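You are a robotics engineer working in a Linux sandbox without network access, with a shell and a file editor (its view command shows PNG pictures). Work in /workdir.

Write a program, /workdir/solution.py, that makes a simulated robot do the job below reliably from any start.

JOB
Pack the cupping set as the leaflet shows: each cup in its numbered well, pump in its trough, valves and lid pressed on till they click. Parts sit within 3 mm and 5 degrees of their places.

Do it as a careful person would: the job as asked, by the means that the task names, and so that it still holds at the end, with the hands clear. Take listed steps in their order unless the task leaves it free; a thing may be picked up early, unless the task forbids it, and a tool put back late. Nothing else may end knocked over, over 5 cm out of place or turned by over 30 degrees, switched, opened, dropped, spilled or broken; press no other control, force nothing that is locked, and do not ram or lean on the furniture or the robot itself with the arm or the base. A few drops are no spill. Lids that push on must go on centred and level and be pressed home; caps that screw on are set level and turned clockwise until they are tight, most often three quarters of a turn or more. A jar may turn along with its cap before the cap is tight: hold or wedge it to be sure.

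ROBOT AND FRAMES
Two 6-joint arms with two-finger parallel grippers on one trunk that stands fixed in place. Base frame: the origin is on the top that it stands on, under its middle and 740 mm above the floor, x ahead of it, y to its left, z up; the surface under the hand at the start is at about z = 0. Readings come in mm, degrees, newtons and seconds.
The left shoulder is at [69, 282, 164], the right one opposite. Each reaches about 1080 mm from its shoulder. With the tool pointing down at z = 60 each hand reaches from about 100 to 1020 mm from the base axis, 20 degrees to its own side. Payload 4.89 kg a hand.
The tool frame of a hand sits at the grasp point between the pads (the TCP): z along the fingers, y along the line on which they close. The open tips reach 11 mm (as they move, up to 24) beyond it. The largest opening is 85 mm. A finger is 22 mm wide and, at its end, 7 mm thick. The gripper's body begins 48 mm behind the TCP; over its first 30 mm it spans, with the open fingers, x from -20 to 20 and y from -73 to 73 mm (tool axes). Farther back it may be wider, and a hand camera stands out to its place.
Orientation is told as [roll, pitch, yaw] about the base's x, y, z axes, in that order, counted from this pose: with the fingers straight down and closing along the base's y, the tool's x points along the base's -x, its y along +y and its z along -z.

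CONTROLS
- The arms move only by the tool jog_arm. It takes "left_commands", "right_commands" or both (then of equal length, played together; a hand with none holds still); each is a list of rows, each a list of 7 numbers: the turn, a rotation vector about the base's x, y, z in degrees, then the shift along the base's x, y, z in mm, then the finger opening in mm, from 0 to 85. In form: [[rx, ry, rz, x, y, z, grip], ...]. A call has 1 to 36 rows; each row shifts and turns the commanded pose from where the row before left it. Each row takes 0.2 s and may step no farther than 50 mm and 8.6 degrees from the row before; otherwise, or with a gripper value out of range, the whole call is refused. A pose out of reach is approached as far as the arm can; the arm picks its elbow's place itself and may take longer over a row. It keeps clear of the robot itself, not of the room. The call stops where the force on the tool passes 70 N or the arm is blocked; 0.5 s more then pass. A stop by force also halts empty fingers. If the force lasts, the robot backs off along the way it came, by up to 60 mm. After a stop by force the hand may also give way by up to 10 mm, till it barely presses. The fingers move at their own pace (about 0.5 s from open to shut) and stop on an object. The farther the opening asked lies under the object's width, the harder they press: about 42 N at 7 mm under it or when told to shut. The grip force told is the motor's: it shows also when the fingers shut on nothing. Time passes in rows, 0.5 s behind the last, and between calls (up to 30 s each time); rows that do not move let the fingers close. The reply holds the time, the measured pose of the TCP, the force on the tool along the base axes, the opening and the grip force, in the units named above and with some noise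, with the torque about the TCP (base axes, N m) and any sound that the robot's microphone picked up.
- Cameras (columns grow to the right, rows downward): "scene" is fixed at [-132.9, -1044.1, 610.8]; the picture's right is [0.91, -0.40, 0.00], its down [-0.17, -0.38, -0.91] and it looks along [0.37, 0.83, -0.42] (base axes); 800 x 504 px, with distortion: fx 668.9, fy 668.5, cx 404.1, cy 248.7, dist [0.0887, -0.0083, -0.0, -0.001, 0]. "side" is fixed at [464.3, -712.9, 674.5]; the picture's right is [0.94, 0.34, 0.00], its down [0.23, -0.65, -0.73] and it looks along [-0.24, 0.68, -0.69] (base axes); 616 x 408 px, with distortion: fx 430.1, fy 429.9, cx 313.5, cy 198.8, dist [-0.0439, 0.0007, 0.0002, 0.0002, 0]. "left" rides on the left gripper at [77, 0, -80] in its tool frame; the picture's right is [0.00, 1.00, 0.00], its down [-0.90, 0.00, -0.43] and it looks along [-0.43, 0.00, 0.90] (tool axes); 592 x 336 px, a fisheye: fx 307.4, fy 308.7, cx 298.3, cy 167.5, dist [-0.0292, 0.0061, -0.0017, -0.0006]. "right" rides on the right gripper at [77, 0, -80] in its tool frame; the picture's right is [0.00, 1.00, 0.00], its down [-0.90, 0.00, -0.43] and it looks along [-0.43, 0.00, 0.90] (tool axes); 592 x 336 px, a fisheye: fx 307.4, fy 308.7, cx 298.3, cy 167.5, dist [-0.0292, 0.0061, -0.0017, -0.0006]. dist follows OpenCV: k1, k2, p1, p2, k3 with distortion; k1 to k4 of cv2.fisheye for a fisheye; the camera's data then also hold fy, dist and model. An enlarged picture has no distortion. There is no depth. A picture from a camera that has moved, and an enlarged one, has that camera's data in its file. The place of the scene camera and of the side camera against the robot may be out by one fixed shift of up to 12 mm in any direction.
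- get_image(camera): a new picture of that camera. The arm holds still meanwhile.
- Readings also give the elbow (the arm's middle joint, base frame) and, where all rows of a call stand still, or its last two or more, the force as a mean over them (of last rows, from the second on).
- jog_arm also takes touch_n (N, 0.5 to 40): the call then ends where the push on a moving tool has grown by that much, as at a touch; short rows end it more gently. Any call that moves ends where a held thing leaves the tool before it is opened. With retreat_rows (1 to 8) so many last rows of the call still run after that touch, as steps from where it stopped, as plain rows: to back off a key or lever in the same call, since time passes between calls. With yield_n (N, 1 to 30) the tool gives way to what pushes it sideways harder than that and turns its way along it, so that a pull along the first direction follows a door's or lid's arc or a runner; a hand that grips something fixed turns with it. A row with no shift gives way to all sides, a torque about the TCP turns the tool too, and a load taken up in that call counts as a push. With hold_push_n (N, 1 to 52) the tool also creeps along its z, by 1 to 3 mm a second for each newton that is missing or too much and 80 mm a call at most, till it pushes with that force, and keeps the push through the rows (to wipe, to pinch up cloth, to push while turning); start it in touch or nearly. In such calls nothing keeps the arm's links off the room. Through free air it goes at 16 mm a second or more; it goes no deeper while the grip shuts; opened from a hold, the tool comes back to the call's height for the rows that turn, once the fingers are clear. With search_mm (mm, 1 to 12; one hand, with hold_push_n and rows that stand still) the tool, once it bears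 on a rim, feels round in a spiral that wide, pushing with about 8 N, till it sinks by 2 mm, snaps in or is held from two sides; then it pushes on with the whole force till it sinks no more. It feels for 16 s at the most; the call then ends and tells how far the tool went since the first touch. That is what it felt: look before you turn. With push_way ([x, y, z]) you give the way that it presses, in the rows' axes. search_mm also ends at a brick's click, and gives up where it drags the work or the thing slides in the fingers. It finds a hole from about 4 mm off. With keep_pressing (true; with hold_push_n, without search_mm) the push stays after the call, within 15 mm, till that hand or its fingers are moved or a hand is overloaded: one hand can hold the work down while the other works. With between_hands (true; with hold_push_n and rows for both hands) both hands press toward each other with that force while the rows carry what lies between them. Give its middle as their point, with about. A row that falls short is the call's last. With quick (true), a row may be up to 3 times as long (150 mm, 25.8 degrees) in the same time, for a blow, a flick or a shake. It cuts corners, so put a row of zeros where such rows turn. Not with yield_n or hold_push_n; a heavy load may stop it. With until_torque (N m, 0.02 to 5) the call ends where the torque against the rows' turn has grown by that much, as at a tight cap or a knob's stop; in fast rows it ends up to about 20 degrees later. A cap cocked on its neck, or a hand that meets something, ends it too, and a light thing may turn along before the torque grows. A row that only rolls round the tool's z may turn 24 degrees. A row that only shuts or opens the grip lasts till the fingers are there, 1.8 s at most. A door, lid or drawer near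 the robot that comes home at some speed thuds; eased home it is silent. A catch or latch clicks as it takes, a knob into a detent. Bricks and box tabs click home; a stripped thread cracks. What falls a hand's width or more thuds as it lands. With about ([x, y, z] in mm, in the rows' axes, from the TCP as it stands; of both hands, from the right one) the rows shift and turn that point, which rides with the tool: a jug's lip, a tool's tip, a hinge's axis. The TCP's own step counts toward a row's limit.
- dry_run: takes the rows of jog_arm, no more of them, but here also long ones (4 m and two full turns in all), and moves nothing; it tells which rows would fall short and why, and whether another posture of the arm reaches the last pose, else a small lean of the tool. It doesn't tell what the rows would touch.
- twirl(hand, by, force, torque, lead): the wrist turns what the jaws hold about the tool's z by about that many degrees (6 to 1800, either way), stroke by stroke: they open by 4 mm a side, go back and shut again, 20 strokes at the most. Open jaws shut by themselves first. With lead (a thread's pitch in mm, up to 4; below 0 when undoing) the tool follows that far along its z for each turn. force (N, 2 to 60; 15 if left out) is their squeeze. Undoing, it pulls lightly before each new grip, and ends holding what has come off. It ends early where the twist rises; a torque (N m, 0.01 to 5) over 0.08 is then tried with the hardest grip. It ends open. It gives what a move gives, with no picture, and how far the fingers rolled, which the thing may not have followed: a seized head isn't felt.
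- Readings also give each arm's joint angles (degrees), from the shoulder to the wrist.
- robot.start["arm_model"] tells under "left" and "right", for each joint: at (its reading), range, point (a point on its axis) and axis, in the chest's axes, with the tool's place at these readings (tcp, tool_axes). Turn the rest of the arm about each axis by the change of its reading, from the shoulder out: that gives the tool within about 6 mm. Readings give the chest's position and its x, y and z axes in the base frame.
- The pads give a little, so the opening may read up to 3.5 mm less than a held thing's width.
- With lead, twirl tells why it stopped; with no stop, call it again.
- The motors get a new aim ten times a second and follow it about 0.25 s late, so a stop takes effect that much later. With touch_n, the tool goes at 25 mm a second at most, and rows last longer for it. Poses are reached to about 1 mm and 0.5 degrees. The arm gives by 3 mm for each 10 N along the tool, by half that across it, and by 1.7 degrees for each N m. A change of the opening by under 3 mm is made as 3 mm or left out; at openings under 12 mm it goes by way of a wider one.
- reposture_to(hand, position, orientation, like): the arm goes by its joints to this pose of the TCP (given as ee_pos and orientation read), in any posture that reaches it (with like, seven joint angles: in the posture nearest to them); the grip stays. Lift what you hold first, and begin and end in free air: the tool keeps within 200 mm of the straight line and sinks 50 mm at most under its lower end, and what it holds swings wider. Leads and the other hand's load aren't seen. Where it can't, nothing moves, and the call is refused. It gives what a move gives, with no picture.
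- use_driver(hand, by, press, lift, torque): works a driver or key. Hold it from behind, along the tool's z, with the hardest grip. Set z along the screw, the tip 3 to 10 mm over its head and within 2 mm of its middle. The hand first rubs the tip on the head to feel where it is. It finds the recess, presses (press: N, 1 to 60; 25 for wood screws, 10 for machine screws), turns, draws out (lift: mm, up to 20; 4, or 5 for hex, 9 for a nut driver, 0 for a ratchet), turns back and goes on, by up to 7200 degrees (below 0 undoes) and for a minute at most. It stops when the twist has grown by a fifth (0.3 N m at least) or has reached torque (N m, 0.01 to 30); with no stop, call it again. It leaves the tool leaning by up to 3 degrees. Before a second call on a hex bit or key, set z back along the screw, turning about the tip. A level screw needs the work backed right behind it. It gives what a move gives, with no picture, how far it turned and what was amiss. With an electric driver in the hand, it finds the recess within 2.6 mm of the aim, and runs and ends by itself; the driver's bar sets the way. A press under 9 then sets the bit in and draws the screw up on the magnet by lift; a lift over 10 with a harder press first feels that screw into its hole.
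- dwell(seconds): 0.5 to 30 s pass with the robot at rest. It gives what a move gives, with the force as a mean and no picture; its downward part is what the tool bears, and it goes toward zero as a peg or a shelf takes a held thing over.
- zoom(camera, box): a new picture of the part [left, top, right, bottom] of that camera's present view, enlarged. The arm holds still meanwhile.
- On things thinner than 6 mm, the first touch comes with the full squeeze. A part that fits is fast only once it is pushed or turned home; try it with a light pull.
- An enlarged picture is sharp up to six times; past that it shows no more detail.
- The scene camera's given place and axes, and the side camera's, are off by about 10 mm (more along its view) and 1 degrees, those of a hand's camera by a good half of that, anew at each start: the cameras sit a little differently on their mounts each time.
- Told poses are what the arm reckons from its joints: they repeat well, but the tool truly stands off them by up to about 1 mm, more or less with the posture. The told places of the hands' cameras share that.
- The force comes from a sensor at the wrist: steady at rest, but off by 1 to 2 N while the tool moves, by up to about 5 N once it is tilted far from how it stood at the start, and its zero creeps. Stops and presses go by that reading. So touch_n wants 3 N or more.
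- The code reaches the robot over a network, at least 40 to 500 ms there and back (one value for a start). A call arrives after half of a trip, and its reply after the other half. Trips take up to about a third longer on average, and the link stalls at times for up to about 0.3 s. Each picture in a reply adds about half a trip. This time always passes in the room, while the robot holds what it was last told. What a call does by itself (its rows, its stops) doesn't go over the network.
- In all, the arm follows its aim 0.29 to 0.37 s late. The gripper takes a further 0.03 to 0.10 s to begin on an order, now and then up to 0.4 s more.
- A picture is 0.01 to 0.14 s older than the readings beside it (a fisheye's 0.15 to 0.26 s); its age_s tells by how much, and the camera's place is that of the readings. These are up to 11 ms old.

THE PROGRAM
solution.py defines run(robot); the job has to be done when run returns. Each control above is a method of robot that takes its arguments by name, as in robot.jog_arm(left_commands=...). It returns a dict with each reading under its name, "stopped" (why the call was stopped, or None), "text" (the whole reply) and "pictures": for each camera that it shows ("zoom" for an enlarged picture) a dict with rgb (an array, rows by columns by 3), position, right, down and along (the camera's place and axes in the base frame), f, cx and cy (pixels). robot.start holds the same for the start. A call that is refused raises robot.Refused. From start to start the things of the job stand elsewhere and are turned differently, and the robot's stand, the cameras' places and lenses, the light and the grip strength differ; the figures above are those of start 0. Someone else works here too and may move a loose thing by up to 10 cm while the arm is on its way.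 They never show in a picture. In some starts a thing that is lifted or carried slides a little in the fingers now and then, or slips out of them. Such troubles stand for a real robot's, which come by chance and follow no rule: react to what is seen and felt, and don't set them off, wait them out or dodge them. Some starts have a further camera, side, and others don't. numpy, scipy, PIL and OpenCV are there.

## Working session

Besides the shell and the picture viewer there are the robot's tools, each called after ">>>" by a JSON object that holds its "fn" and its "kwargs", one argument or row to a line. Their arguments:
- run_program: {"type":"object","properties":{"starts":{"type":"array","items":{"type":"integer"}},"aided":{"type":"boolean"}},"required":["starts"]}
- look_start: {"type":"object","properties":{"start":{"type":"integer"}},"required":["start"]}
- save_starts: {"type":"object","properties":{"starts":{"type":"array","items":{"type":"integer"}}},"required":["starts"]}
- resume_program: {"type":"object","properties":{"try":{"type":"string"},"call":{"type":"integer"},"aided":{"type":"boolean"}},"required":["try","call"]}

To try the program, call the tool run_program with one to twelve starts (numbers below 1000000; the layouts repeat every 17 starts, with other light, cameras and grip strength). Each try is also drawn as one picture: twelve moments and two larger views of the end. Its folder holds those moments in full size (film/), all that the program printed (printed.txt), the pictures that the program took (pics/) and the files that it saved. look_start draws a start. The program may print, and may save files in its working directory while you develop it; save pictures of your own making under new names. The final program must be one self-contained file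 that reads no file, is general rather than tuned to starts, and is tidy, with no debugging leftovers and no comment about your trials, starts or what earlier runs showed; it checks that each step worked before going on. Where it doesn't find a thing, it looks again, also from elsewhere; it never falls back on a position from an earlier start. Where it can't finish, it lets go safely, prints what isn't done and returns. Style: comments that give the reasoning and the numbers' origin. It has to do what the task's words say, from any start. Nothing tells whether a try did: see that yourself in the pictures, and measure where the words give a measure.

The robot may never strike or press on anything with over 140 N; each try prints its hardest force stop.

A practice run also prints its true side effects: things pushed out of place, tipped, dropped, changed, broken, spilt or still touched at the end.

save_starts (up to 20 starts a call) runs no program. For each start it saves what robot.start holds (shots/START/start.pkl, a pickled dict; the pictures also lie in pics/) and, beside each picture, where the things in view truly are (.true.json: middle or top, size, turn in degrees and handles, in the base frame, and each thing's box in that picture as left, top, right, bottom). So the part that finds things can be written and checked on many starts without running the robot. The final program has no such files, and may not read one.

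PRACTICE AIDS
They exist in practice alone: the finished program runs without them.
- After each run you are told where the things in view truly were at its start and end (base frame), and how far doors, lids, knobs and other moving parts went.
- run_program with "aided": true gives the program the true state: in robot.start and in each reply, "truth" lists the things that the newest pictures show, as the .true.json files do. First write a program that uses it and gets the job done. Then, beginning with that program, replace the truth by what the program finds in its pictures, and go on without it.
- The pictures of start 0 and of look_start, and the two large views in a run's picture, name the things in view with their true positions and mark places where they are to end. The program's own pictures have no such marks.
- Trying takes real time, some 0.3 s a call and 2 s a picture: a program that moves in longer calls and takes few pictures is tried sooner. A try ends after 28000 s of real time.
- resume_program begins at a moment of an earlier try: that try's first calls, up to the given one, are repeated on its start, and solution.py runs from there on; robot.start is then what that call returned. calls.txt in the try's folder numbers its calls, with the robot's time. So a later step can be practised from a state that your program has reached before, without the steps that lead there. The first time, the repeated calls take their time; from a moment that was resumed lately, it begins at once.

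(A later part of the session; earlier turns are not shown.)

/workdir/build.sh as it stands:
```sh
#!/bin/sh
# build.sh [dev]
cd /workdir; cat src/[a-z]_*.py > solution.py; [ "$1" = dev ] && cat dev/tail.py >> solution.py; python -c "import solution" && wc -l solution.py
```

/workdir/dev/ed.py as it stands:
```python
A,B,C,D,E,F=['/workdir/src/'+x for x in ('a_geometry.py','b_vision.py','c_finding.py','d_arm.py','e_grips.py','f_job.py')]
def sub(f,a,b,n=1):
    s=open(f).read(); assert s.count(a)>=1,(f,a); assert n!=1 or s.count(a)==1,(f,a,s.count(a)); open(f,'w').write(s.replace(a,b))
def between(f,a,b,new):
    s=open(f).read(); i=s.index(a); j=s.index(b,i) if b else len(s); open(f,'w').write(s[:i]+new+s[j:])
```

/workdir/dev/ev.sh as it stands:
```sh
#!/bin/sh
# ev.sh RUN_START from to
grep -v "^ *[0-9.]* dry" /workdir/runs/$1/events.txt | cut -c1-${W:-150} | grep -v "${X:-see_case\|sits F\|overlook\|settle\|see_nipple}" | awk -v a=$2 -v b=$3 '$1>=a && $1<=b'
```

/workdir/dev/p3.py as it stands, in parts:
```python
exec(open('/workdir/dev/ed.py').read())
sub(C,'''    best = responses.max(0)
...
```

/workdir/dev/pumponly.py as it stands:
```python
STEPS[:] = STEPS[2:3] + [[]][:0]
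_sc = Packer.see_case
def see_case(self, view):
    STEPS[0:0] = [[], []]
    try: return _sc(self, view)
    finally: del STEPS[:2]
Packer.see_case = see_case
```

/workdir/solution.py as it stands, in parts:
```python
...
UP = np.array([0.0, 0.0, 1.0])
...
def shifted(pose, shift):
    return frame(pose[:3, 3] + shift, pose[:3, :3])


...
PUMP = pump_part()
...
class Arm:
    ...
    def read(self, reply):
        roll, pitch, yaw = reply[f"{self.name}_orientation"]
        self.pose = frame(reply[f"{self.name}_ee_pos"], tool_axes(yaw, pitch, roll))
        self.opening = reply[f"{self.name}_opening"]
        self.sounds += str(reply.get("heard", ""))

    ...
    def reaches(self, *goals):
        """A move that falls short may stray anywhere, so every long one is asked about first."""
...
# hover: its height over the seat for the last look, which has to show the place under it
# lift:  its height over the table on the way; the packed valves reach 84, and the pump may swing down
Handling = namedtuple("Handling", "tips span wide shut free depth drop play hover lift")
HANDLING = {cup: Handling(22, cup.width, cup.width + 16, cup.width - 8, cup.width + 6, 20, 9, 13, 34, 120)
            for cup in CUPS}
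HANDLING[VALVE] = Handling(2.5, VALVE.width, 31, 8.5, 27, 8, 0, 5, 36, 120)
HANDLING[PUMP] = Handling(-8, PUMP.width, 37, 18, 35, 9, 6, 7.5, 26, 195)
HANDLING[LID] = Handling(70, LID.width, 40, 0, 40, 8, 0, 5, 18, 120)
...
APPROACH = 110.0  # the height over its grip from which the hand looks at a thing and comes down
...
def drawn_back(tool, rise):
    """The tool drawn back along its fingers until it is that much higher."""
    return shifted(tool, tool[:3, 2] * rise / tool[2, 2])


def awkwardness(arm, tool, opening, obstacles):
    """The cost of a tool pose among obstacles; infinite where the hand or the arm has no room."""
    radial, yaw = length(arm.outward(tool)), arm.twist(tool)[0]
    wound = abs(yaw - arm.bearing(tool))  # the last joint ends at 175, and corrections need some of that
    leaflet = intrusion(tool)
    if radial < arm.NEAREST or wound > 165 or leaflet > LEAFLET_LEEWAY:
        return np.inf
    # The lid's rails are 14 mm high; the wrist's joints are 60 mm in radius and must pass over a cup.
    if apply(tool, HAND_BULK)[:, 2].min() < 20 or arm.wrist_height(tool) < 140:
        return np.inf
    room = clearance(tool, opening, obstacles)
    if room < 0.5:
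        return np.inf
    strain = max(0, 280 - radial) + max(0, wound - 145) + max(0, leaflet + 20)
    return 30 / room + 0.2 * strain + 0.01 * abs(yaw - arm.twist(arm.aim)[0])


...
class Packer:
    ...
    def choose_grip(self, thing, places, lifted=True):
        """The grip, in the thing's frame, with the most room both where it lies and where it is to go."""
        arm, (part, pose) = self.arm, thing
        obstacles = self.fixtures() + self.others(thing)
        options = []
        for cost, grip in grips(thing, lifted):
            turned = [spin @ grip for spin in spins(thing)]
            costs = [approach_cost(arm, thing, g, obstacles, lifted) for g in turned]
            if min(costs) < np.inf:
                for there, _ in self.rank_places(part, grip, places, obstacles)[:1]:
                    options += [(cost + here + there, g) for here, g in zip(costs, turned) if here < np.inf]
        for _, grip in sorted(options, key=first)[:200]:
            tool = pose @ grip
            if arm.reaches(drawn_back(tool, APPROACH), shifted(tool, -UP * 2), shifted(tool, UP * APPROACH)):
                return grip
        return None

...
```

>>> {"fn": "run_program", "kwargs": {
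  "starts": [27,52,53,37,38,40],
  "aided": true
}}

```text
start 27: the program ran to its end; ended at 838 s after 484 calls; force stops 0; side effects: none; picture: runs/039_start27/film.png
truly, at the start (base frame, mm): cupping case middle [309.0, -52.0, 17.0], turned 21.0 degrees; largest suction cup middle [424.0, -471.0, 36.0], turned -94.0 degrees; large suction cup middle [434.0, -311.0, 36.0], turned -94.0 degrees; middle suction cup middle [341.0, -430.0, 36.0], turned -94.0 degrees; small suction cup middle [434.0, -391.0, 36.0], turned -94.0 degrees; smallest suction cup middle [353.0, -331.0, 36.0], turned -94.0 degrees; hand suction pump middle [264.0, 237.0, 18.0], turned 96.0 degrees; yellow valve middle [255.0, -287.0, 15.0], turned 86.0 degrees; yellow valve middle [252.0, -333.0, 15.0], turned 86.0 degrees; yellow valve middle [249.0, -379.0, 15.0], turned 86.0 degrees; yellow valve middle [246.0, -425.0, 15.0], turned 86.0 degrees; yellow valve middle [243.0, -471.0, 15.0], turned 86.0 degrees; cupping case lid middle [461.0, 336.0, 57.0], turned -9.0 degrees; cupping set leaflet middle [626.0, -42.0, 133.0], turned -88.0 degrees; black cupping tray middle [334.0, -385.0, 6.0], turned -94.0 degrees; black pump tray middle [352.0, 264.0, 7.0], turned -92.0 degrees
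truly, at the end (base frame, mm): cupping case middle [309.0, -52.0, 17.0], turned 21.0 degrees; largest suction cup middle [215.0, -51.0, 38.0], turned -85.0 degrees; large suction cup middle [279.0, -26.0, 38.0], turned -58.0 degrees; middle suction cup middle [338.0, -2.0, 38.0], turned -117.0 degrees; small suction cup middle [390.0, 16.0, 38.0], turned -127.0 degrees; smallest suction cup middle [416.0, -50.0, 38.0], turned -87.0 degrees; hand suction pump middle [293.0, -101.0, 31.0], turned 21.0 degrees; yellow valve middle [215.0, -51.0, 73.0], turned 93.0 degrees; yellow valve middle [279.0, -26.0, 73.0], turned 92.0 degrees; yellow valve middle [338.0, -2.0, 73.0], turned 92.0 degrees; yellow valve middle [390.0, 16.0, 73.0], turned 92.0 degrees; yellow valve middle [416.0, -50.0, 73.0], turned 93.0 degrees; cupping case lid middle [309.0, -52.0, 74.0], turned 21.0 degrees
102 Setback: the cup 1 is no longer under the fingers.
829 The cupping set is packed.

start 52: the program ran to its end; ended at 695 s after 514 calls; force stops 0; side effects: none; picture: runs/039_start52/film.png
truly, at the start (base frame, mm): cupping case middle [258.0, 98.0, 17.0], turned -30.0 degrees; largest suction cup middle [380.0, -323.0, 36.0], turned -103.0 degrees; large suction cup middle [416.0, -168.0, 36.0], turned -103.0 degrees; middle suction cup middle [305.0, -270.0, 36.0], turned -103.0 degrees; small suction cup middle [403.0, -247.0, 36.0], turned -103.0 degrees; smallest suction cup middle [333.0, -174.0, 36.0], turned -103.0 degrees; hand suction pump middle [184.0, 371.0, 14.0], turned -87.0 degrees; yellow valve middle [244.0, -115.0, 15.0], turned 77.0 degrees; yellow valve middle [233.0, -160.0, 15.0], turned 77.0 degrees; yellow valve middle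 [223.0, -204.0, 15.0], turned 77.0 degrees; yellow valve middle [212.0, -249.0, 15.0], turned 77.0 degrees; yellow valve middle [202.0, -294.0, 15.0], turned 77.0 degrees; cupping case lid middle [421.0, 398.0, 62.0], turned -91.0 degrees; black pump tray middle [366.0, 399.0, 7.0], turned -91.0 degrees; cupping set leaflet middle [634.0, 98.0, 133.0], turned -90.0 degrees; black cupping tray middle [306.0, -224.0, 6.0], turned -103.0 degrees
truly, at the end (base frame, mm): cupping case middle [258.0, 98.0, 17.0], turned -30.0 degrees; largest suction cup middle [200.0, 173.0, 38.0], turned -102.0 degrees; large suction cup middle [260.0, 139.0, 38.0], turned -105.0 degrees; middle suction cup middle [315.0, 107.0, 38.0], turned -86.0 degrees; small suction cup middle [361.0, 79.0, 38.0], turned -102.0 degrees; smallest suction cup middle [326.0, 18.0, 38.0], turned -102.0 degrees; hand suction pump middle [211.0, 78.0, 31.0], turned -31.0 degrees; yellow valve middle [200.0, 173.0, 73.0], turned 77.0 degrees; yellow valve middle [260.0, 139.0, 73.0], turned 77.0 degrees; yellow valve middle [315.0, 107.0, 73.0], turned 77.0 degrees; yellow valve middle [361.0, 79.0, 73.0], turned 78.0 degrees; yellow valve middle [326.0, 18.0, 73.0], turned 76.0 degrees; cupping case lid middle [258.0, 98.0, 74.0], turned -30.0 degrees
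688 The cupping set is packed.

start 53: the program ran to its end; ended at 930 s after 582 calls; force stops 0; side effects: none; picture: runs/039_start53/film.png
truly, at the start (base frame, mm): cupping case middle [320.0, 130.0, 17.0], turned 22.0 degrees; largest suction cup middle [412.0, -243.0, 36.0], turned -92.0 degrees; large suction cup middle [418.0, -83.0, 36.0], turned -92.0 degrees; middle suction cup middle [329.0, -205.0, 36.0], turned -92.0 degrees; small suction cup middle [420.0, -163.0, 36.0], turned -92.0 degrees; smallest suction cup middle [337.0, -105.0, 36.0], turned -92.0 degrees; hand suction pump middle [275.0, 465.0, 18.0], turned 100.0 degrees; yellow valve middle [239.0, -64.0, 15.0], turned 88.0 degrees; yellow valve middle [237.0, -110.0, 15.0], turned 88.0 degrees; yellow valve middle [235.0, -156.0, 15.0], turned 88.0 degrees; yellow valve middle [234.0, -202.0, 15.0], turned 88.0 degrees; yellow valve middle [232.0, -248.0, 15.0], turned 88.0 degrees; cupping case lid middle [410.0, 445.0, 62.0], turned -90.0 degrees; cupping set leaflet middle [633.0, 155.0, 133.0], turned -93.0 degrees; black cupping tray middle [320.0, -159.0, 6.0], turned -92.0 degrees; black pump tray middle [355.0, 445.0, 7.0], turned -90.0 degrees
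truly, at the end (base frame, mm): cupping case middle [320.0, 130.0, 17.0], turned 22.0 degrees; largest suction cup middle [226.0, 132.0, 38.0], turned -98.0 degrees; large suction cup middle [290.0, 157.0, 38.0], turned -98.0 degrees; middle suction cup middle [349.0, 181.0, 38.0], turned -97.0 degrees; small suction cup middle [400.0, 200.0, 38.0], turned -159.0 degrees; smallest suction cup middle [426.0, 134.0, 38.0], turned -101.0 degrees; hand suction pump middle [306.0, 82.0, 31.0], turned 22.0 degrees; yellow valve middle [226.0, 132.0, 73.0], turned 95.0 degrees; yellow valve middle [290.0, 157.0, 73.0], turned 96.0 degrees; yellow valve middle [349.0, 181.0, 73.0], turned 81.0 degrees; yellow valve middle [400.0, 200.0, 73.0], turned 94.0 degrees; yellow valve middle [426.0, 134.0, 73.0], turned 96.0 degrees; cupping case lid middle [320.0, 130.0, 74.0], turned -158.0 degrees
604 Setback: the left hand has no room to grip the pump.
628 Setback: the left hand has no room to grip the pump.
708 Setback: the right arm fell short.
709 Setback: the right arm fell short.
710 Setback: the right arm fell short.
919 The cupping set is packed.

start 37: the program ran to its end; ended at 783 s after 462 calls; force stops 0; side effects: none; picture: runs/039_start37/film.png
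truly, at the start (base frame, mm): cupping case middle [333.0, 230.0, 17.0], turned -176.0 degrees; largest suction cup middle [379.0, -177.0, 36.0], turned -93.0 degrees; large suction cup middle [388.0, -17.0, 36.0], turned -93.0 degrees; middle suction cup middle [296.0, -137.0, 36.0], turned -93.0 degrees; small suction cup middle [388.0, -97.0, 36.0], turned -93.0 degrees; smallest suction cup middle [307.0, -37.0, 36.0], turned -93.0 degrees; hand suction pump middle [268.0, 573.0, 18.0], turned -105.0 degrees; yellow valve middle [209.0, 5.0, 15.0], turned 87.0 degrees; yellow valve middle [206.0, -40.0, 15.0], turned 87.0 degrees; yellow valve middle [204.0, -86.0, 15.0], turned 87.0 degrees; yellow valve middle [201.0, -132.0, 15.0], turned 87.0 degrees; yellow valve middle [198.0, -178.0, 15.0], turned 87.0 degrees; cupping case lid middle [441.0, 529.0, 59.0], turned -88.0 degrees; cupping set leaflet middle [635.0, 240.0, 133.0], turned -90.0 degrees; black cupping tray middle [288.0, -91.0, 6.0], turned -93.0 degrees; black pump tray middle [355.0, 545.0, 7.0], turned -90.0 degrees
truly, at the end (base frame, mm): cupping case middle [333.0, 230.0, 17.0], turned -176.0 degrees; largest suction cup middle [423.0, 201.0, 38.0], turned -92.0 degrees; large suction cup middle [355.0, 197.0, 38.0], turned -57.0 degrees; middle suction cup middle [292.0, 193.0, 38.0], turned -75.0 degrees; small suction cup middle [237.0, 189.0, 38.0], turned -44.0 degrees; smallest suction cup middle [232.0, 260.0, 38.0], turned -91.0 degrees; hand suction pump middle [363.0, 274.0, 31.0], turned -177.0 degrees; yellow valve middle [423.0, 201.0, 73.0], turned 88.0 degrees; yellow valve middle [355.0, 197.0, 73.0], turned 91.0 degrees; yellow valve middle [292.0, 193.0, 73.0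], turned 91.0 degrees; yellow valve middle [237.0, 189.0, 73.0], turned 92.0 degrees; yellow valve middle [232.0, 260.0, 73.0], turned 91.0 degrees; cupping case lid middle [333.0, 230.0, 74.0], turned 4.0 degrees
775 The cupping set is packed.

start 38: the program ran to its end; ended at 762 s after 459 calls; force stops 0; side effects: none; picture: runs/039_start38/film.png
truly, at the start (base frame, mm): cupping case middle [267.0, 75.0, 17.0], turned 173.0 degrees; largest suction cup middle [416.0, -375.0, 36.0], turned -99.0 degrees; large suction cup middle [440.0, -217.0, 36.0], turned -99.0 degrees; middle suction cup middle [337.0, -327.0, 36.0], turned -99.0 degrees; small suction cup middle [433.0, -297.0, 36.0], turned -99.0 degrees; smallest suction cup middle [357.0, -229.0, 36.0], turned -99.0 degrees; hand suction pump middle [245.0, 270.0, 18.0], turned 93.0 degrees; yellow valve middle [264.0, -177.0, 15.0], turned 81.0 degrees; yellow valve middle [257.0, -223.0, 15.0], turned 81.0 degrees; yellow valve middle [250.0, -268.0, 15.0], turned 81.0 degrees; yellow valve middle [243.0, -314.0, 15.0], turned 81.0 degrees; yellow valve middle [236.0, -359.0, 15.0], turned 81.0 degrees; cupping case lid middle [450.0, 313.0, 58.0], turned -90.0 degrees; cupping set leaflet middle [635.0, 40.0, 133.0], turned -90.0 degrees; black pump tray middle [355.0, 345.0, 7.0], turned -90.0 degrees; black cupping tray middle [334.0, -281.0, 6.0], turned -99.0 degrees
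truly, at the end (base frame, mm): cupping case middle [268.0, 75.0, 17.0], turned 173.0 degrees; largest suction cup middle [350.0, 29.0, 38.0], turned -91.0 degrees; large suction cup middle [283.0, 38.0, 38.0], turned -77.0 degrees; middle suction cup middle [220.0, 45.0, 38.0], turned -90.0 degrees; small suction cup middle [165.0, 51.0, 38.0], turned -45.0 degrees; smallest suction cup middle [174.0, 122.0, 38.0], turned -77.0 degrees; hand suction pump middle [304.0, 110.0, 31.0], turned 173.0 degrees; yellow valve middle [350.0, 29.0, 73.0], turned 75.0 degrees; yellow valve middle [283.0, 38.0, 73.0], turned 75.0 degrees; yellow valve middle [220.0, 45.0, 73.0], turned 74.0 degrees; yellow valve middle [165.0, 51.0, 73.0], turned 90.0 degrees; yellow valve middle [174.0, 122.0, 73.0], turned 75.0 degrees; cupping case lid middle [268.0, 75.0, 74.0], turned -7.0 degrees
754 The cupping set is packed.

start 40: the program ran to its end; ended at 748 s after 458 calls; force stops 0; side effects: none; picture: runs/039_start40/film.png
truly, at the start (base frame, mm): cupping case middle [339.0, 28.0, 17.0], turned -19.0 degrees; largest suction cup middle [415.0, -350.0, 36.0], turned -93.0 degrees; large suction cup middle [424.0, -191.0, 36.0], turned -93.0 degrees; middle suction cup middle [332.0, -311.0, 36.0], turned -93.0 degrees; small suction cup middle [425.0, -271.0, 36.0], turned -93.0 degrees; smallest suction cup middle [343.0, -211.0, 36.0], turned -93.0 degrees; hand suction pump middle [257.0, 339.0, 18.0], turned 84.0 degrees; yellow valve middle [245.0, -169.0, 15.0], turned 87.0 degrees; yellow valve middle [242.0, -215.0, 15.0], turned 87.0 degrees; yellow valve middle [240.0, -261.0, 15.0], turned 87.0 degrees; yellow valve middle [237.0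, -307.0, 15.0], turned 87.0 degrees; yellow valve middle [235.0, -353.0, 15.0], turned 87.0 degrees; cupping case lid middle [413.0, 314.0, 62.0], turned -94.0 degrees; cupping set leaflet middle [637.0, 16.0, 133.0], turned -88.0 degrees; black cupping tray middle [325.0, -266.0, 6.0], turned -93.0 degrees; black pump tray middle [358.0, 318.0, 7.0], turned -94.0 degrees
truly, at the end (base frame, mm): cupping case middle [339.0, 28.0, 17.0], turned -19.0 degrees; largest suction cup middle [267.0, 90.0, 38.0], turned -98.0 degrees; large suction cup middle [333.0, 69.0, 38.0], turned -84.0 degrees; middle suction cup middle [392.0, 49.0, 38.0], turned -82.0 degrees; small suction cup middle [444.0, 31.0, 38.0], turned -53.0 degrees; smallest suction cup middle [421.0, -38.0, 38.0], turned -83.0 degrees; hand suction pump middle [296.0, -1.0, 31.0], turned -19.0 degrees; yellow valve middle [267.0, 90.0, 73.0], turned 83.0 degrees; yellow valve middle [333.0, 69.0, 73.0], turned 83.0 degrees; yellow valve middle [392.0, 49.0, 73.0], turned 84.0 degrees; yellow valve middle [444.0, 31.0, 73.0], turned 82.0 degrees; yellow valve middle [421.0, -38.0, 73.0], turned 83.0 degrees; cupping case lid middle [339.0, 28.0, 74.0], turned -19.0 degrees
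740 The cupping set is packed.
```

```bash
cd /workdir && grep -v "see_case\|sits F\|settle" runs/039_start53/events.txt | awk '$1>=595 && $1<=830' | cut -c1-210
```

```text
 596.3    park right [ 429.1 -214.5  949.8] [24.5, -11.4, 0.0, 58.2, 136.9, 114.5, -0.1]
 604.2 pic 65 #389 sweep/overlook [324.2 369.4 330.3 -90.1   1.1]
 604.2    see_loose l(409,446) p(275,465)
 604.2 >>> Setback: the left hand has no room to grip the pump.
 617.8 pic 66 #396 sweep/overlook [ 316.9  489.7  184.6 -119.3   10.3]
 623.1 pic 67 #399 sweep/overlook [287.3 471.7 190.3  -0.1  10.2]
 628.4 pic 68 #402 sweep/overlook [317.3 454.8 185.8 119.6  10.1]
 628.4    see_loose l(410,444) p(275,465)
 628.4    see_loose l(409,445) p(275,465)
 628.4    see_loose l(410,444) p(275,465)
 628.4    study s0.94 [274.8 464.8  18.2] err [-0.2 -0.2  0.2] yaw 100.1/100 tilt 1.4/0
 628.4 dry left hand would fall short: row 6 (row 6: the arm would meet the robot's body; short by 17.0 mm and 0.0 degrees; no clear posture reaches the last pose from here; it does with the tool turned by [-12
 628.4 dry left hand would fall short: row 6 (row 6: the arm would meet the robot's body; short by 6.0 mm and 0.0 degrees; no clear posture reaches the last pose from here; it does with the tool turned by [-12.
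 628.4 dry left hand would fall short: row 6 (row 6: the arm would meet the robot's body; short by 17.0 mm and 0.0 degrees; no clear posture reaches the last pose from here; it does with the tool turned by [-12
 628.4 dry left hand would fall short: row 6 (row 6: the arm would meet the robot's body; short by 6.0 mm and 0.0 degrees; no clear posture reaches the last pose from here; it does with the tool turned by [-12.
 628.4 >>> Setback: the left hand has no room to grip the pump.
 672.4    park left [430.2 215.4 949.2] [24.0, -11.6, 0.0, 58.4, 136.9, 113.7, 0.2]
 676.6 dry right hand would fall short: row 7 (row 7: joint 3 at its end (1 is at the shoulder); short by 15.0 mm and 2.0 degrees; no clear posture reaches the last pose from here; it does with the tool turned 
 676.6 dry right hand would fall short: row 7 (row 7: joint 3 at its end (1 is at the shoulder); short by 34.0 mm and 8.0 degrees; no clear posture reaches the last pose from here; it does with the tool turned 
 676.6 dry right hand would fall short: row 7 (row 7: joint 3 at its end (1 is at the shoulder); short by 8.0 mm and 1.0 degrees; no clear posture reaches the last pose from here; it does with the tool turned b
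 676.6 dry right hand would fall short: row 9 (row 9: joint 3 at its end (1 is at the shoulder); short by 51.0 mm and 14.0 degrees; no clear posture reaches the last pose from here; it does with the tool turned
 676.6 dry right hand would fall short: row 7 (row 7: joint 3 at its end (1 is at the shoulder); short by 14.0 mm and 1.0 degrees; no clear posture reaches the last pose from here; it does with the tool turned 
 676.6 dry right hand would fall short: row 7 (row 7: joint 3 at its end (1 is at the shoulder); short by 58.0 mm and 8.0 degrees; no clear posture reaches the last pose from here; it does with the tool turned 
 676.6 dry right hand would fall short: row 7 (row 7: joint 3 at its end (1 is at the shoulder); short by 33.0 mm and 1.0 degrees; no clear posture reaches the last pose from here; it does with the tool turned 
 676.6 dry right hand would fall short: row 7 (row 7: joint 3 at its end (1 is at the shoulder); short by 50.0 mm and 4.0 degrees; no clear posture reaches the last pose from here; it does with the tool turned 
 676.6 dry right hand would fall short: row 7 (row 7: joint 3 at its end (1 is at the shoulder); short by 25.0 mm and 0.0 degrees; no clear posture reaches the last pose from here; it does with the tool turned 
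 676.6 dry right hand would fall short: row 7 (row 7: joint 3 at its end (1 is at the shoulder); short by 11.0 mm and 1.0 degrees; no clear posture reaches the last pose from here; it does with the tool turned 
 676.6 dry right hand would fall short: row 7 (row 7: joint 3 at its end (1 is at the shoulder); short by 45.0 mm and 3.0 degrees; no clear posture reaches the last pose from here; it does with the tool turned 
 676.6 dry right hand would fall short: row 6 (row 6: joint 3 at its end (1 is at the shoulder); short by 10.0 mm and 1.0 degrees; no clear posture reaches the last pose from here; it does with the tool turned 
 676.6 dry right hand would fall short: row 7 (row 7: joint 3 at its end (1 is at the shoulder); short by 57.0 mm and 6.0 degrees; no clear posture reaches the last pose from here; it does with the tool turned 
 676.6 dry right hand would fall short: row 7 (row 7: joint 3 at its end (1 is at the shoulder); short by 21.0 mm and 4.0 degrees; no clear posture reaches the last pose from here; it does with the tool turned 
 676.6 dry right hand would fall short: row 10 (row 10: joint 3 at its end (1 is at the shoulder); short by 54.0 mm and 16.0 degrees; no clear posture reaches the last pose from here; it does with the tool turn
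 676.6 dry right hand would fall short: row 8 (row 8: joint 3 at its end (1 is at the shoulder); short by 39.0 mm and 10.0 degrees; no clear posture reaches the last pose from here; it does with the tool turned
 676.6 dry right hand would fall short: row 10 (row 10: joint 3 at its end (1 is at the shoulder); short by 57.0 mm and 18.0 degrees; no clear posture reaches the last pose from here; it does with the tool turn
 676.6 dry right hand would fall short: row 7 (row 7: joint 3 at its end (1 is at the shoulder); short by 54.0 mm and 6.0 degrees; no clear posture reaches the last pose from here; it does with the tool turned 
 676.6 dry right hand would fall short: row 8 (row 8: joint 3 at its end (1 is at the shoulder); short by 46.0 mm and 12.0 degrees; no clear posture reaches the last pose from here; it does with the tool turned
 676.6 dry right hand would fall short: row 7 (row 7: joint 3 at its end (1 is at the shoulder); short by 38.0 mm and 1.0 degrees; no clear posture reaches the last pose from here; it does with the tool turned 
 676.6 dry right hand would fall short: row 7 (row 7: joint 3 at its end (1 is at the shoulder); short by 27.0 mm and 5.0 degrees; no clear posture reaches the last pose from here; it does with the tool turned 
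 676.6 dry right hand would fall short: row 7 (row 7: joint 3 at its end (1 is at the shoulder); short by 20.0 mm and 0.0 degrees; no clear posture reaches the last pose from here; it does with the tool turned 
 676.6 dry right hand would fall short: row 6 (row 6: joint 3 at its end (1 is at the shoulder); short by 11.0 mm and 1.0 degrees; no clear posture reaches the last pose from here; it does with the tool turned 
 676.6 dry right hand would fall short: row 7 (row 7: joint 3 at its end (1 is at the shoulder); short by 9.0 mm and 1.0 degrees; no clear posture reaches the last pose from here; it does with the tool turned b
 676.6    study s0.00 [274.8 464.8  18.2] err [-0.2 -0.2  0.2] yaw 100.1/100 tilt 1.4/0
 676.6 dry right hand would fall short: row 7, 8, 9 (row 7: joint 3 at its end (1 is at the shoulder); short by 102.0 mm and 14.0 degrees; no clear posture reaches the last pose from here; it does with the tool
 676.6 dry right hand would fall short: row 6, 7, 8, 9, 10 (row 6: joint 3 at its end (1 is at the shoulder); short by 76.0 mm and 10.0 degrees; no clear posture reaches the last pose from here)
 676.6 dry right hand would fall short: row 6, 7, 8, 9, 10 (row 6: joint 3 at its end (1 is at the shoulder); short by 68.0 mm and 9.0 degrees; no clear posture reaches the last pose from here)
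 676.6 dry right hand would fall short: row 7, 8, 9 (row 7: joint 3 at its end (1 is at the shoulder); short by 94.0 mm and 13.0 degrees; no clear posture reaches the last pose from here; it does with the tool 
 676.6 dry right hand would fall short: row 5, 6, 7, 8, 9, 10 (row 5: joint 3 at its end (1 is at the shoulder); short by 5.0 mm and 1.0 degrees; no clear posture reaches the last pose from here)
 676.6 dry right hand would fall short: row 6, 7, 8, 9, 10 (row 6: joint 3 at its end (1 is at the shoulder); short by 116.0 mm and 15.0 degrees; no clear posture reaches the last pose from here)
 676.6 dry right hand would fall short: row 6, 7, 8, 9, 10 (row 6: joint 3 at its end (1 is at the shoulder); short by 62.0 mm and 8.0 degrees; no clear posture reaches the last pose from here)
 676.6 dry right hand would fall short: row 6, 7, 8, 9, 10, 11 (row 6: joint 3 at its end (1 is at the shoulder); short by 72.0 mm and 9.0 degrees; no clear posture reaches the last pose from here)
 676.6 dry right hand would fall short: row 7, 8, 9 (row 7: the arm would meet the robot's body; short by 5.0 mm and 1.0 degrees; no clear posture reaches the last pose from here; it does with the tool turned b
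 676.6 dry right hand would fall short: row 5, 6, 7, 8, 9, 10 (row 5: joint 3 at its end (1 is at the shoulder); short by 36.0 mm and 5.0 degrees; no clear posture reaches the last pose from here)
 676.6 dry right hand would fall short: row 7, 8, 9 (row 7: the arm would meet the robot's body; short by 13.0 mm and 2.0 degrees; no clear posture reaches the last pose from here; it does with the tool turned 
 676.6 dry right hand would fall short: row 7, 8, 9 (row 7: the arm would meet the robot's body; short by 87.0 mm and 12.0 degrees; no clear posture reaches the last pose from here; it does with the tool turned
 676.6 dry right hand would fall short: row 6, 7, 8, 9, 10 (row 6: joint 3 at its end (1 is at the shoulder); short by 110.0 mm and 14.0 degrees; no clear posture reaches the last pose from here)
 676.6 dry right hand would fall short: row 7, 8, 9 (row 7: joint 3 at its end (1 is at the shoulder); short by 92.0 mm and 10.0 degrees; no clear posture reaches the last pose from here; it does with the tool 
 676.6 dry right hand would fall short: row 7, 8, 9 (row 7: the arm is stretched; short by 96.0 mm and 13.0 degrees; no clear posture reaches the last pose from here; it does with the tool turned by [29.0, 5.0,
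 676.6 dry right hand would fall short: row 7, 8, 9 (row 7: joint 3 at its end (1 is at the shoulder); short by 83.0 mm and 9.0 degrees; no clear posture reaches the last pose from here; it does with the tool t
 691.8 pic 69 #462 pack/pick [262.9 447.4 143.5 100.1   6.3]
 691.8    see_loose p(275,465) l(410,444)
 699.3 pic 70 #465 grasp/reach_round [272.5 449.5  70.2 100.1   5.1]
 703.3    reach_round s0.00 err [-0.6 -0.2 -0.1] yaw 100.4/100 tilt 0.4/0 tool [275.8 449.7  33.7 100.4   5. ]
 706.2    grasp pump open 27.6 held [-14.6   0.   15.8]
 708.1    astray 36.2 [275.8 449.7 225.9 100.4   5.1]
 708.1 >>> Setback: the right arm fell short.
 709.4    astray 23.3 [274.8 448.7 220.  100.6   5. ]
 709.4 >>> Setback: the right arm fell short.
 710.4    astray 12.7 [274.8 447.5 220.  100.6   5. ]
 710.4 >>> Setback: the right arm fell short.
 713.0    astray 8.4 [275.  445.3 227.5 100.6   5.2]
 717.5    astray 8.7 [ 307.7 -172.6  224.9   90.     5. ]
 727.0    feel_to touch z 20.7
 743.5    park right [ 428.6 -216.8  950.3] [24.4, -11.5, 0.0, 58.3, 137.0, 114.7, 0.1]
 750.2 pic 71 #492 sweep/overlook [293.   81.4 169.2   0.2   0.2]
 756.5 pic 72 #495 sweep/overlook [ 318.6   81.3  169.3 -179.6    0.4]
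 765.1 pic 73 #498 sweep/overlook [306.2  68.3 168.7  90.4   0.3]
 772.2 pic 74 #501 sweep/overlook [ 318.9 -140.3  189.  -119.6    0.3]
 777.1 pic 75 #504 sweep/overlook [ 288.7 -158.   188.7    0.     0. ]
 781.9 pic 76 #507 sweep/overlook [ 319.1 -175.1  189.   120.1    0.4]
 781.9    see_loose p(310,-159) l(410,444)
 781.9    see_loose p(310,-159) l(410,444)
 781.9    see_loose p(309,-159) l(410,444)
 781.9    study s0.96 [ 309.6 -159.2   17.8] err [-0.4  0.8 -0.2] yaw 89.1/89 tilt 0.8/1
 809.4 pic 77 #511 pack/pick [ 311.1 -166.   142.9   89.2    0.5]
 809.4    see_loose p(310,-159) l(410,444)
 817.9 pic 78 #514 grasp/reach_round [ 309.9 -165.7   69.6   89.3    0.4]
 821.9    reach_round s0.00 err [-0.6  0.7 -0.2] yaw 89.1/89 tilt 0.5/1 tool [ 309.3 -166.4   33.6   89.1    0.5]
 824.7    grasp pump open 27.6 held [-6.4  0.  15.2]
```

```bash
cd /workdir && cat > dev/p4.py <<'E'
exec(open('/workdir/dev/ed.py').read())
sub(E,"Handling(-8, PUMP.width, 37, 18, 35, 9, 6, 7.5, 26, 195)","Handling(-8, PUMP.width, 37, 18, 35, 9, 6, 7.5, 26, 150)")
sub(E,"# lift:  its height over the table on the way; the packed valves reach 84, and the pump may swing down","# lift:  its height over the table on the way; the packed valves reach 84, and the pump's ends may sag")
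sub(E,'''    strain = max(0, 280 - radial) + max(0, wound - 145) + max(0, leaflet + 20)
''','''    strain = max(0, 280 - radial) + max(0, radial - 800) + max(0, wound - 145) + max(0, leaflet + 20)
''')
sub(F,'''            if arm.reaches(drawn_back(tool, APPROACH), shifted(tool, -UP * 2), shifted(tool, UP * APPROACH)):''',
'''            raised = shifted(tool, UP * (HANDLING[part].lift if lifted else APPROACH))
            if arm.reaches(drawn_back(tool, APPROACH), shifted(tool, -UP * 2), raised):''')
E
python3 dev/p4.py; ./build.sh dev && cat dev/pumponly.py >> solution.py
```

```text
1771 solution.py
```

>>> {"fn": "run_program", "kwargs": {
  "starts": [53,36,70],
  "aided": true
}}

```text
start 53: the program ran to its end; ended at 344 s after 193 calls; force stops 0; side effects: none; picture: runs/040_start53/film.png
truly, at the start (base frame, mm): cupping case middle [320.0, 130.0, 17.0], turned 22.0 degrees; largest suction cup middle [412.0, -243.0, 36.0], turned -92.0 degrees; large suction cup middle [418.0, -83.0, 36.0], turned -92.0 degrees; middle suction cup middle [329.0, -205.0, 36.0], turned -92.0 degrees; small suction cup middle [420.0, -163.0, 36.0], turned -92.0 degrees; smallest suction cup middle [337.0, -105.0, 36.0], turned -92.0 degrees; hand suction pump middle [275.0, 465.0, 18.0], turned 100.0 degrees; yellow valve middle [239.0, -64.0, 15.0], turned 88.0 degrees; yellow valve middle [237.0, -110.0, 15.0], turned 88.0 degrees; yellow valve middle [235.0, -156.0, 15.0], turned 88.0 degrees; yellow valve middle [234.0, -202.0, 15.0], turned 88.0 degrees; yellow valve middle [232.0, -248.0, 15.0], turned 88.0 degrees; cupping case lid middle [410.0, 445.0, 62.0], turned -90.0 degrees; cupping set leaflet middle [633.0, 155.0, 133.0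], turned -93.0 degrees; black cupping tray middle [320.0, -159.0, 6.0], turned -92.0 degrees; black pump tray middle [355.0, 445.0, 7.0], turned -90.0 degrees
truly, at the end (base frame, mm): cupping case middle [320.0, 130.0, 17.0], turned 22.0 degrees; largest suction cup middle [412.0, -243.0, 36.0], turned -92.0 degrees; large suction cup middle [418.0, -83.0, 36.0], turned -92.0 degrees; middle suction cup middle [329.0, -205.0, 36.0], turned -92.0 degrees; small suction cup middle [420.0, -163.0, 36.0], turned -92.0 degrees; smallest suction cup middle [337.0, -105.0, 36.0], turned -92.0 degrees; hand suction pump middle [305.0, 81.0, 31.0], turned 22.0 degrees; yellow valve middle [239.0, -64.0, 15.0], turned 88.0 degrees; yellow valve middle [237.0, -110.0, 15.0], turned 88.0 degrees; yellow valve middle [235.0, -156.0, 15.0], turned 88.0 degrees; yellow valve middle [234.0, -202.0, 15.0], turned 88.0 degrees; yellow valve middle [232.0, -248.0, 15.0], turned 88.0 degrees; cupping case lid middle [398.0, 465.0, 62.0], turned -96.0 degrees
97 Setback: the left hand has no room to grip the pump.
332 The cupping set is packed.

start 36: the program ran to its end; ended at 270 s after 170 calls; force stops 0; side effects: none; picture: runs/040_start36/film.png
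truly, at the start (base frame, mm): cupping case middle [320.0, 130.0, 17.0], turned 22.0 degrees; largest suction cup middle [412.0, -243.0, 36.0], turned -92.0 degrees; large suction cup middle [418.0, -83.0, 36.0], turned -92.0 degrees; middle suction cup middle [329.0, -205.0, 36.0], turned -92.0 degrees; small suction cup middle [420.0, -163.0, 36.0], turned -92.0 degrees; smallest suction cup middle [337.0, -105.0, 36.0], turned -92.0 degrees; hand suction pump middle [275.0, 465.0, 18.0], turned 100.0 degrees; yellow valve middle [239.0, -64.0, 15.0], turned 88.0 degrees; yellow valve middle [237.0, -110.0, 15.0], turned 88.0 degrees; yellow valve middle [235.0, -156.0, 15.0], turned 88.0 degrees; yellow valve middle [234.0, -202.0, 15.0], turned 88.0 degrees; yellow valve middle [232.0, -248.0, 15.0], turned 88.0 degrees; cupping case lid middle [410.0, 445.0, 62.0], turned -90.0 degrees; cupping set leaflet middle [633.0, 155.0, 133.0], turned -93.0 degrees; black pump tray middle [355.0, 445.0, 7.0], turned -90.0 degrees; black cupping tray middle [320.0, -159.0, 6.0], turned -92.0 degrees
truly, at the end (base frame, mm): cupping case middle [320.0, 130.0, 17.0], turned 22.0 degrees; largest suction cup middle [412.0, -243.0, 36.0], turned -92.0 degrees; large suction cup middle [418.0, -83.0, 36.0], turned -92.0 degrees; middle suction cup middle [329.0, -205.0, 36.0], turned -92.0 degrees; small suction cup middle [420.0, -163.0, 36.0], turned -92.0 degrees; smallest suction cup middle [337.0, -105.0, 36.0], turned -92.0 degrees; hand suction pump middle [305.0, 82.0, 31.0], turned 23.0 degrees; yellow valve middle [239.0, -64.0, 15.0], turned 88.0 degrees; yellow valve middle [237.0, -110.0, 15.0], turned 88.0 degrees; yellow valve middle [235.0, -156.0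, 15.0], turned 88.0 degrees; yellow valve middle [234.0, -202.0, 15.0], turned 88.0 degrees; yellow valve middle [232.0, -248.0, 15.0], turned 88.0 degrees; cupping case lid middle [399.0, 468.0, 62.0], turned -97.0 degrees
88 Setback: the left hand has no room to grip the pump.
259 The cupping set is packed.

start 70: the program ran to its end; ended at 211 s after 157 calls; force stops 0; side effects: none; picture: runs/040_start70/film.png
truly, at the start (base frame, mm): cupping case middle [320.0, 130.0, 17.0], turned 22.0 degrees; largest suction cup middle [412.0, -243.0, 36.0], turned -92.0 degrees; large suction cup middle [418.0, -83.0, 36.0], turned -92.0 degrees; middle suction cup middle [329.0, -205.0, 36.0], turned -92.0 degrees; small suction cup middle [420.0, -163.0, 36.0], turned -92.0 degrees; smallest suction cup middle [337.0, -105.0, 36.0], turned -92.0 degrees; hand suction pump middle [275.0, 465.0, 18.0], turned 100.0 degrees; yellow valve middle [239.0, -64.0, 15.0], turned 88.0 degrees; yellow valve middle [237.0, -110.0, 15.0], turned 88.0 degrees; yellow valve middle [235.0, -156.0, 15.0], turned 88.0 degrees; yellow valve middle [234.0, -202.0, 15.0], turned 88.0 degrees; yellow valve middle [232.0, -248.0, 15.0], turned 88.0 degrees; cupping case lid middle [410.0, 445.0, 62.0], turned -90.0 degrees; black pump tray middle [355.0, 445.0, 7.0], turned -90.0 degrees; cupping set leaflet middle [633.0, 155.0, 133.0], turned -93.0 degrees; black cupping tray middle [320.0, -159.0, 6.0], turned -92.0 degrees
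truly, at the end (base frame, mm): cupping case middle [320.0, 130.0, 17.0], turned 22.0 degrees; largest suction cup middle [412.0, -243.0, 36.0], turned -92.0 degrees; large suction cup middle [418.0, -83.0, 36.0], turned -92.0 degrees; middle suction cup middle [329.0, -205.0, 36.0], turned -92.0 degrees; small suction cup middle [420.0, -163.0, 36.0], turned -92.0 degrees; smallest suction cup middle [337.0, -105.0, 36.0], turned -92.0 degrees; hand suction pump middle [305.0, 82.0, 31.0], turned 22.0 degrees; yellow valve middle [239.0, -64.0, 15.0], turned 88.0 degrees; yellow valve middle [237.0, -110.0, 15.0], turned 88.0 degrees; yellow valve middle [235.0, -156.0, 15.0], turned 88.0 degrees; yellow valve middle [234.0, -202.0, 15.0], turned 88.0 degrees; yellow valve middle [232.0, -248.0, 15.0], turned 88.0 degrees; cupping case lid middle [410.0, 445.0, 62.0], turned -90.0 degrees
96 Setback: the left hand has no room to grip the pump.
114 Setback: the left hand has no room to grip the pump.
198 The cupping set is packed.
```

```bash
cd /workdir && for r in 53 36 70; do echo == $r; X="see_case\|sits F\|overlook\|settle\|see_nipple\|see_loose l\|see_load" dev/ev.sh 040_start$r 85 400 | cut -c1-130; grep -c dry runs/040_start$r/events.txt; done
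```

```text
== 53
  89.2    park right [ 429.6 -215.   950. ] [24.4, -11.4, 0.0, 57.9, 136.5, 114.4, -0.2]
  97.2 >>> Setback: the left hand has no room to grip the pump.
 115.2    study s0.95 [274.7 464.9  17.4] err [-0.3 -0.1 -0.6] yaw 100.2/100 tilt 0.7/0
 131.2 pic 17 #87 pack/pick [258.  564.5 145.6 100.5  32.6]
 131.2    see_loose p(275,465) l(410,444)
 138.6 pic 18 #90 grasp/reach_round [265.8 514.3  66.3 100.3  32.9]
 142.6    reach_round s0.00 err [-0.2  0.1 -0.2] yaw 100.3/100 tilt 0.1/0 tool [269.4 494.9  35.9 100.4  32.9]
 145.4    grasp pump open 27.6 held [15.3 -0.  32.2]
 147.8    feel_to touch z 17.9
 171.5    see_loose p(269,497) l(410,444)
 171.5    see_loose p(269,496) l(408,448)
 171.5    study s0.95 [269.3 496.1  17.8] err [ 0.3  0.1 -0.2] yaw 100.4/100 tilt 0.6/0
 183.8 pic 22 #112 pack/pick [255.9 576.1 146.3 100.6  24.8]
 183.8    see_loose p(270,496) l(408,448)
 191.1 pic 23 #115 grasp/reach_round [261.3 540.2  67.9 100.4  25.1]
 195.0    reach_round s0.00 err [ 0.5  0.2 -0.4] yaw 100.4/100 tilt 0.2/0 tool [264.1 525.8  36.1 100.4  24.8]
 197.8    grasp pump open 27.6 held [19.1  0.  30.1]
 199.3    feel_to touch z 17.6
 222.9    study s0.96 [268.5 504.1  18. ] err [-0.5  0.1  0. ] yaw 100.3/100 tilt 0.4/0
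 237.0 pic 27 #137 pack/pick [253.1 583.  146.1 100.3  24.9]
 237.0    see_loose p(269,504) l(408,480)
 244.3 pic 28 #140 grasp/reach_round [260.5 548.2  68.5 100.3  24.9]
 248.3    reach_round s0.00 err [-0.4 -0.2 -0.1] yaw 100.4/100 tilt 0.2/0 tool [263.2 533.4  36.3 100.4  24.8]
 251.1    grasp pump open 27.6 held [19.5 -0.  29.6]
 276.3    see_loose p(263,533) l(408,480)
 276.3    see_loose p(263,533) l(402,482)
 276.3    study s0.93 [262.9 533.1  18.2] err [-0.1  0.1  0.2] yaw 100.3/100 tilt 0.8/0
 289.2 pic 32 #161 pack/pick [267.5 562.1 146.  101.3  12.2]
 289.2    see_loose p(263,533) l(402,482)
 296.6 pic 33 #164 grasp/reach_round [265.2 545.3  69.6 101.5  12.8]
 300.5    reach_round s0.00 err [-0.  -0.  -0.2] yaw 100.4/100 tilt 0.0/0 tool [263.6 537.9  35.4 101.5  13. ]
 303.3    grasp pump open 28.0 held [ 0.4 -0.  18.2]
 309.1 pic 34 #172 pack/insert [309.9  80.8 181.6  23.3  13. ]
 314.8 pic 35 #176 insert/aim_at [310.1  81.   74.9  22.9  14. ]
 318.9 pic 36 #179 insert/swung [310.8  81.4  54.5  23.1  13.9]
 332.4    sits True s0.82 [-0.6 -0.4 -0.6] err [-0.5 -0.2 -0.6] yaw 22.4/22 tilt 0.3/1
 332.4 >>> The cupping set is packed.
 344.2    park left [429.8 214.9 950.2] [24.3, -11.4, 0.0, 58.1, 136.8, 114.2, 0.0]
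5
== 36
  88.3 >>> Setback: the left hand has no room to grip the pump.
 104.1    see_loose p(274,465) l(408,445)
 104.1    study s0.95 [274.3 464.7  17.8] err [-0.7 -0.3 -0.2] yaw 100.0/100 tilt 0.5/0
 118.9 pic 17 #87 pack/pick [256.8 563.2 146.5 100.   32.5]
 118.9    see_loose p(275,465) l(410,444)
 126.0 pic 18 #90 grasp/reach_round [265.5 514.2  66.  100.2  32.9]
 129.5    reach_round s0.00 err [-0.5 -0.  -0.4] yaw 100.2/100 tilt 0.2/0 tool [269.2 494.8  35.7 100.2  32.8]
 132.0    grasp pump open 27.5 held [15. -0. 32.]
 156.6    see_loose p(266,509) l(410,444)
 156.6    see_loose p(266,509) l(405,453)
 156.6    study s0.95 [266.4 509.2  18. ] err [-0.6  0.2 -0. ] yaw 100.6/101 tilt 1.1/0
 168.2 pic 22 #112 pack/pick [253.6 589.1 146.3 100.9  24.8]
 168.2    see_loose p(266,509) l(405,453)
 174.7 pic 23 #115 grasp/reach_round [258.6 553.6  67.6 100.4  25.1]
 178.1    reach_round s0.00 err [-0.4  0.3 -0.6] yaw 100.5/101 tilt 0.2/0 tool [261.1 538.8  35.8 100.5  24.8]
 180.6    grasp pump open 27.5 held [19.6  0.  29.6]
 204.0    see_loose p(261,539) l(405,453)
 204.0    see_loose p(261,539) l(405,453)
 204.0    see_loose p(261,539) l(405,453)
 204.0    study s0.94 [260.7 538.7  17.8] err [-0.3 -0.3 -0.2] yaw 100.6/101 tilt 0.6/0
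 215.0 pic 27 #136 pack/pick [266.1 566.5 145.9 103.7  12.7]
 215.0    see_loose p(261,539) l(405,453)
 221.8 pic 28 #139 grasp/reach_round [263.7 550.8  68.9 104.   13. ]
 225.3    reach_round s0.00 err [-0.2 -0.1 -0.3] yaw 100.6/101 tilt 0.1/0 tool [261.5 543.8  35.3 101.7  12.9]
 227.8    grasp pump open 28.1 held [ 0.1 -0.  18.4]
 233.2 pic 29 #147 pack/insert [309.8  80.4 181.8  25.3  13.2]
 238.2 pic 30 #151 insert/aim_at [310.4  80.5  75.3  25.3  13.7]
 246.8 pic 31 #156 insert/swung [309.8  81.3  55.1  23.2  13.4]
 259.1    sits True s0.86 [-0.7  0.5 -0.3] err [-0.6 -0.6 -0.3] yaw 22.8/23 tilt 0.2/0
 259.1 >>> The cupping set is packed.
 270.0    park left [429.9 214.5 949.7] [24.5, -11.2, 0.0, 57.7, 136.2, 114.6, 2.5]
5
== 70
  88.5    park right [ 429.6 -215.5  950.3] [24.1, -11.5, 0.0, 57.8, 136.2, 113.9, 0.1]
  96.4 >>> Setback: the left hand has no room to grip the pump.
 114.0    see_loose p(275,466) l(410,445)
 114.0    see_loose p(275,465) l(409,445)
 114.0    study s0.95 [275.  465.5  17.7] err [-0.   0.5 -0.3] yaw 99.8/100 tilt 1.6/0
 114.0 >>> Setback: the left hand has no room to grip the pump.
 140.3    park left [429.4 215.4 949.8] [24.2, -11.6, 0.0, 58.2, 136.8, 114.1, -0.1]
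 144.5    study s0.00 [275.  465.5  17.7] err [-0.   0.5 -0.3] yaw 99.8/100 tilt 1.6/0
 154.8 pic 17 #125 pack/pick [259.4 395.4 146.8 105.   27.8]
 154.8    see_loose p(276,467) l(409,445)
 162.1 pic 18 #128 grasp/reach_round [272.  438.4  66.8 104.7  27.2]
 165.9    reach_round s0.00 err [ 1.   2.3 -1.3] yaw 100.5/100 tilt 0.8/0 tool [274.9 454.   36.2 105.2  27.5]
 168.7    grasp pump open 28.1 held [-3.1 -0.  23.2]
 174.2 pic 19 #136 pack/insert [293.9  79.5 183.5  26.7  27. ]
 179.7 pic 20 #140 insert/aim_at [294.2  79.3  75.9  26.7  27. ]
 184.2 pic 21 #143 insert/swung [293.6  79.4  56.2  26.8  27. ]
 197.8    sits True s0.83 [-1.   0.3 -0.4] err [ 1.1  0.  -0.4] yaw 22.4/22 tilt 0.4/1
 197.8 >>> The cupping set is packed.
 210.7    park right [ 429.4 -215.2  949.9] [24.3, -11.4, 0.0, 58.0, 136.6, 114.2, 0.0]
34
```

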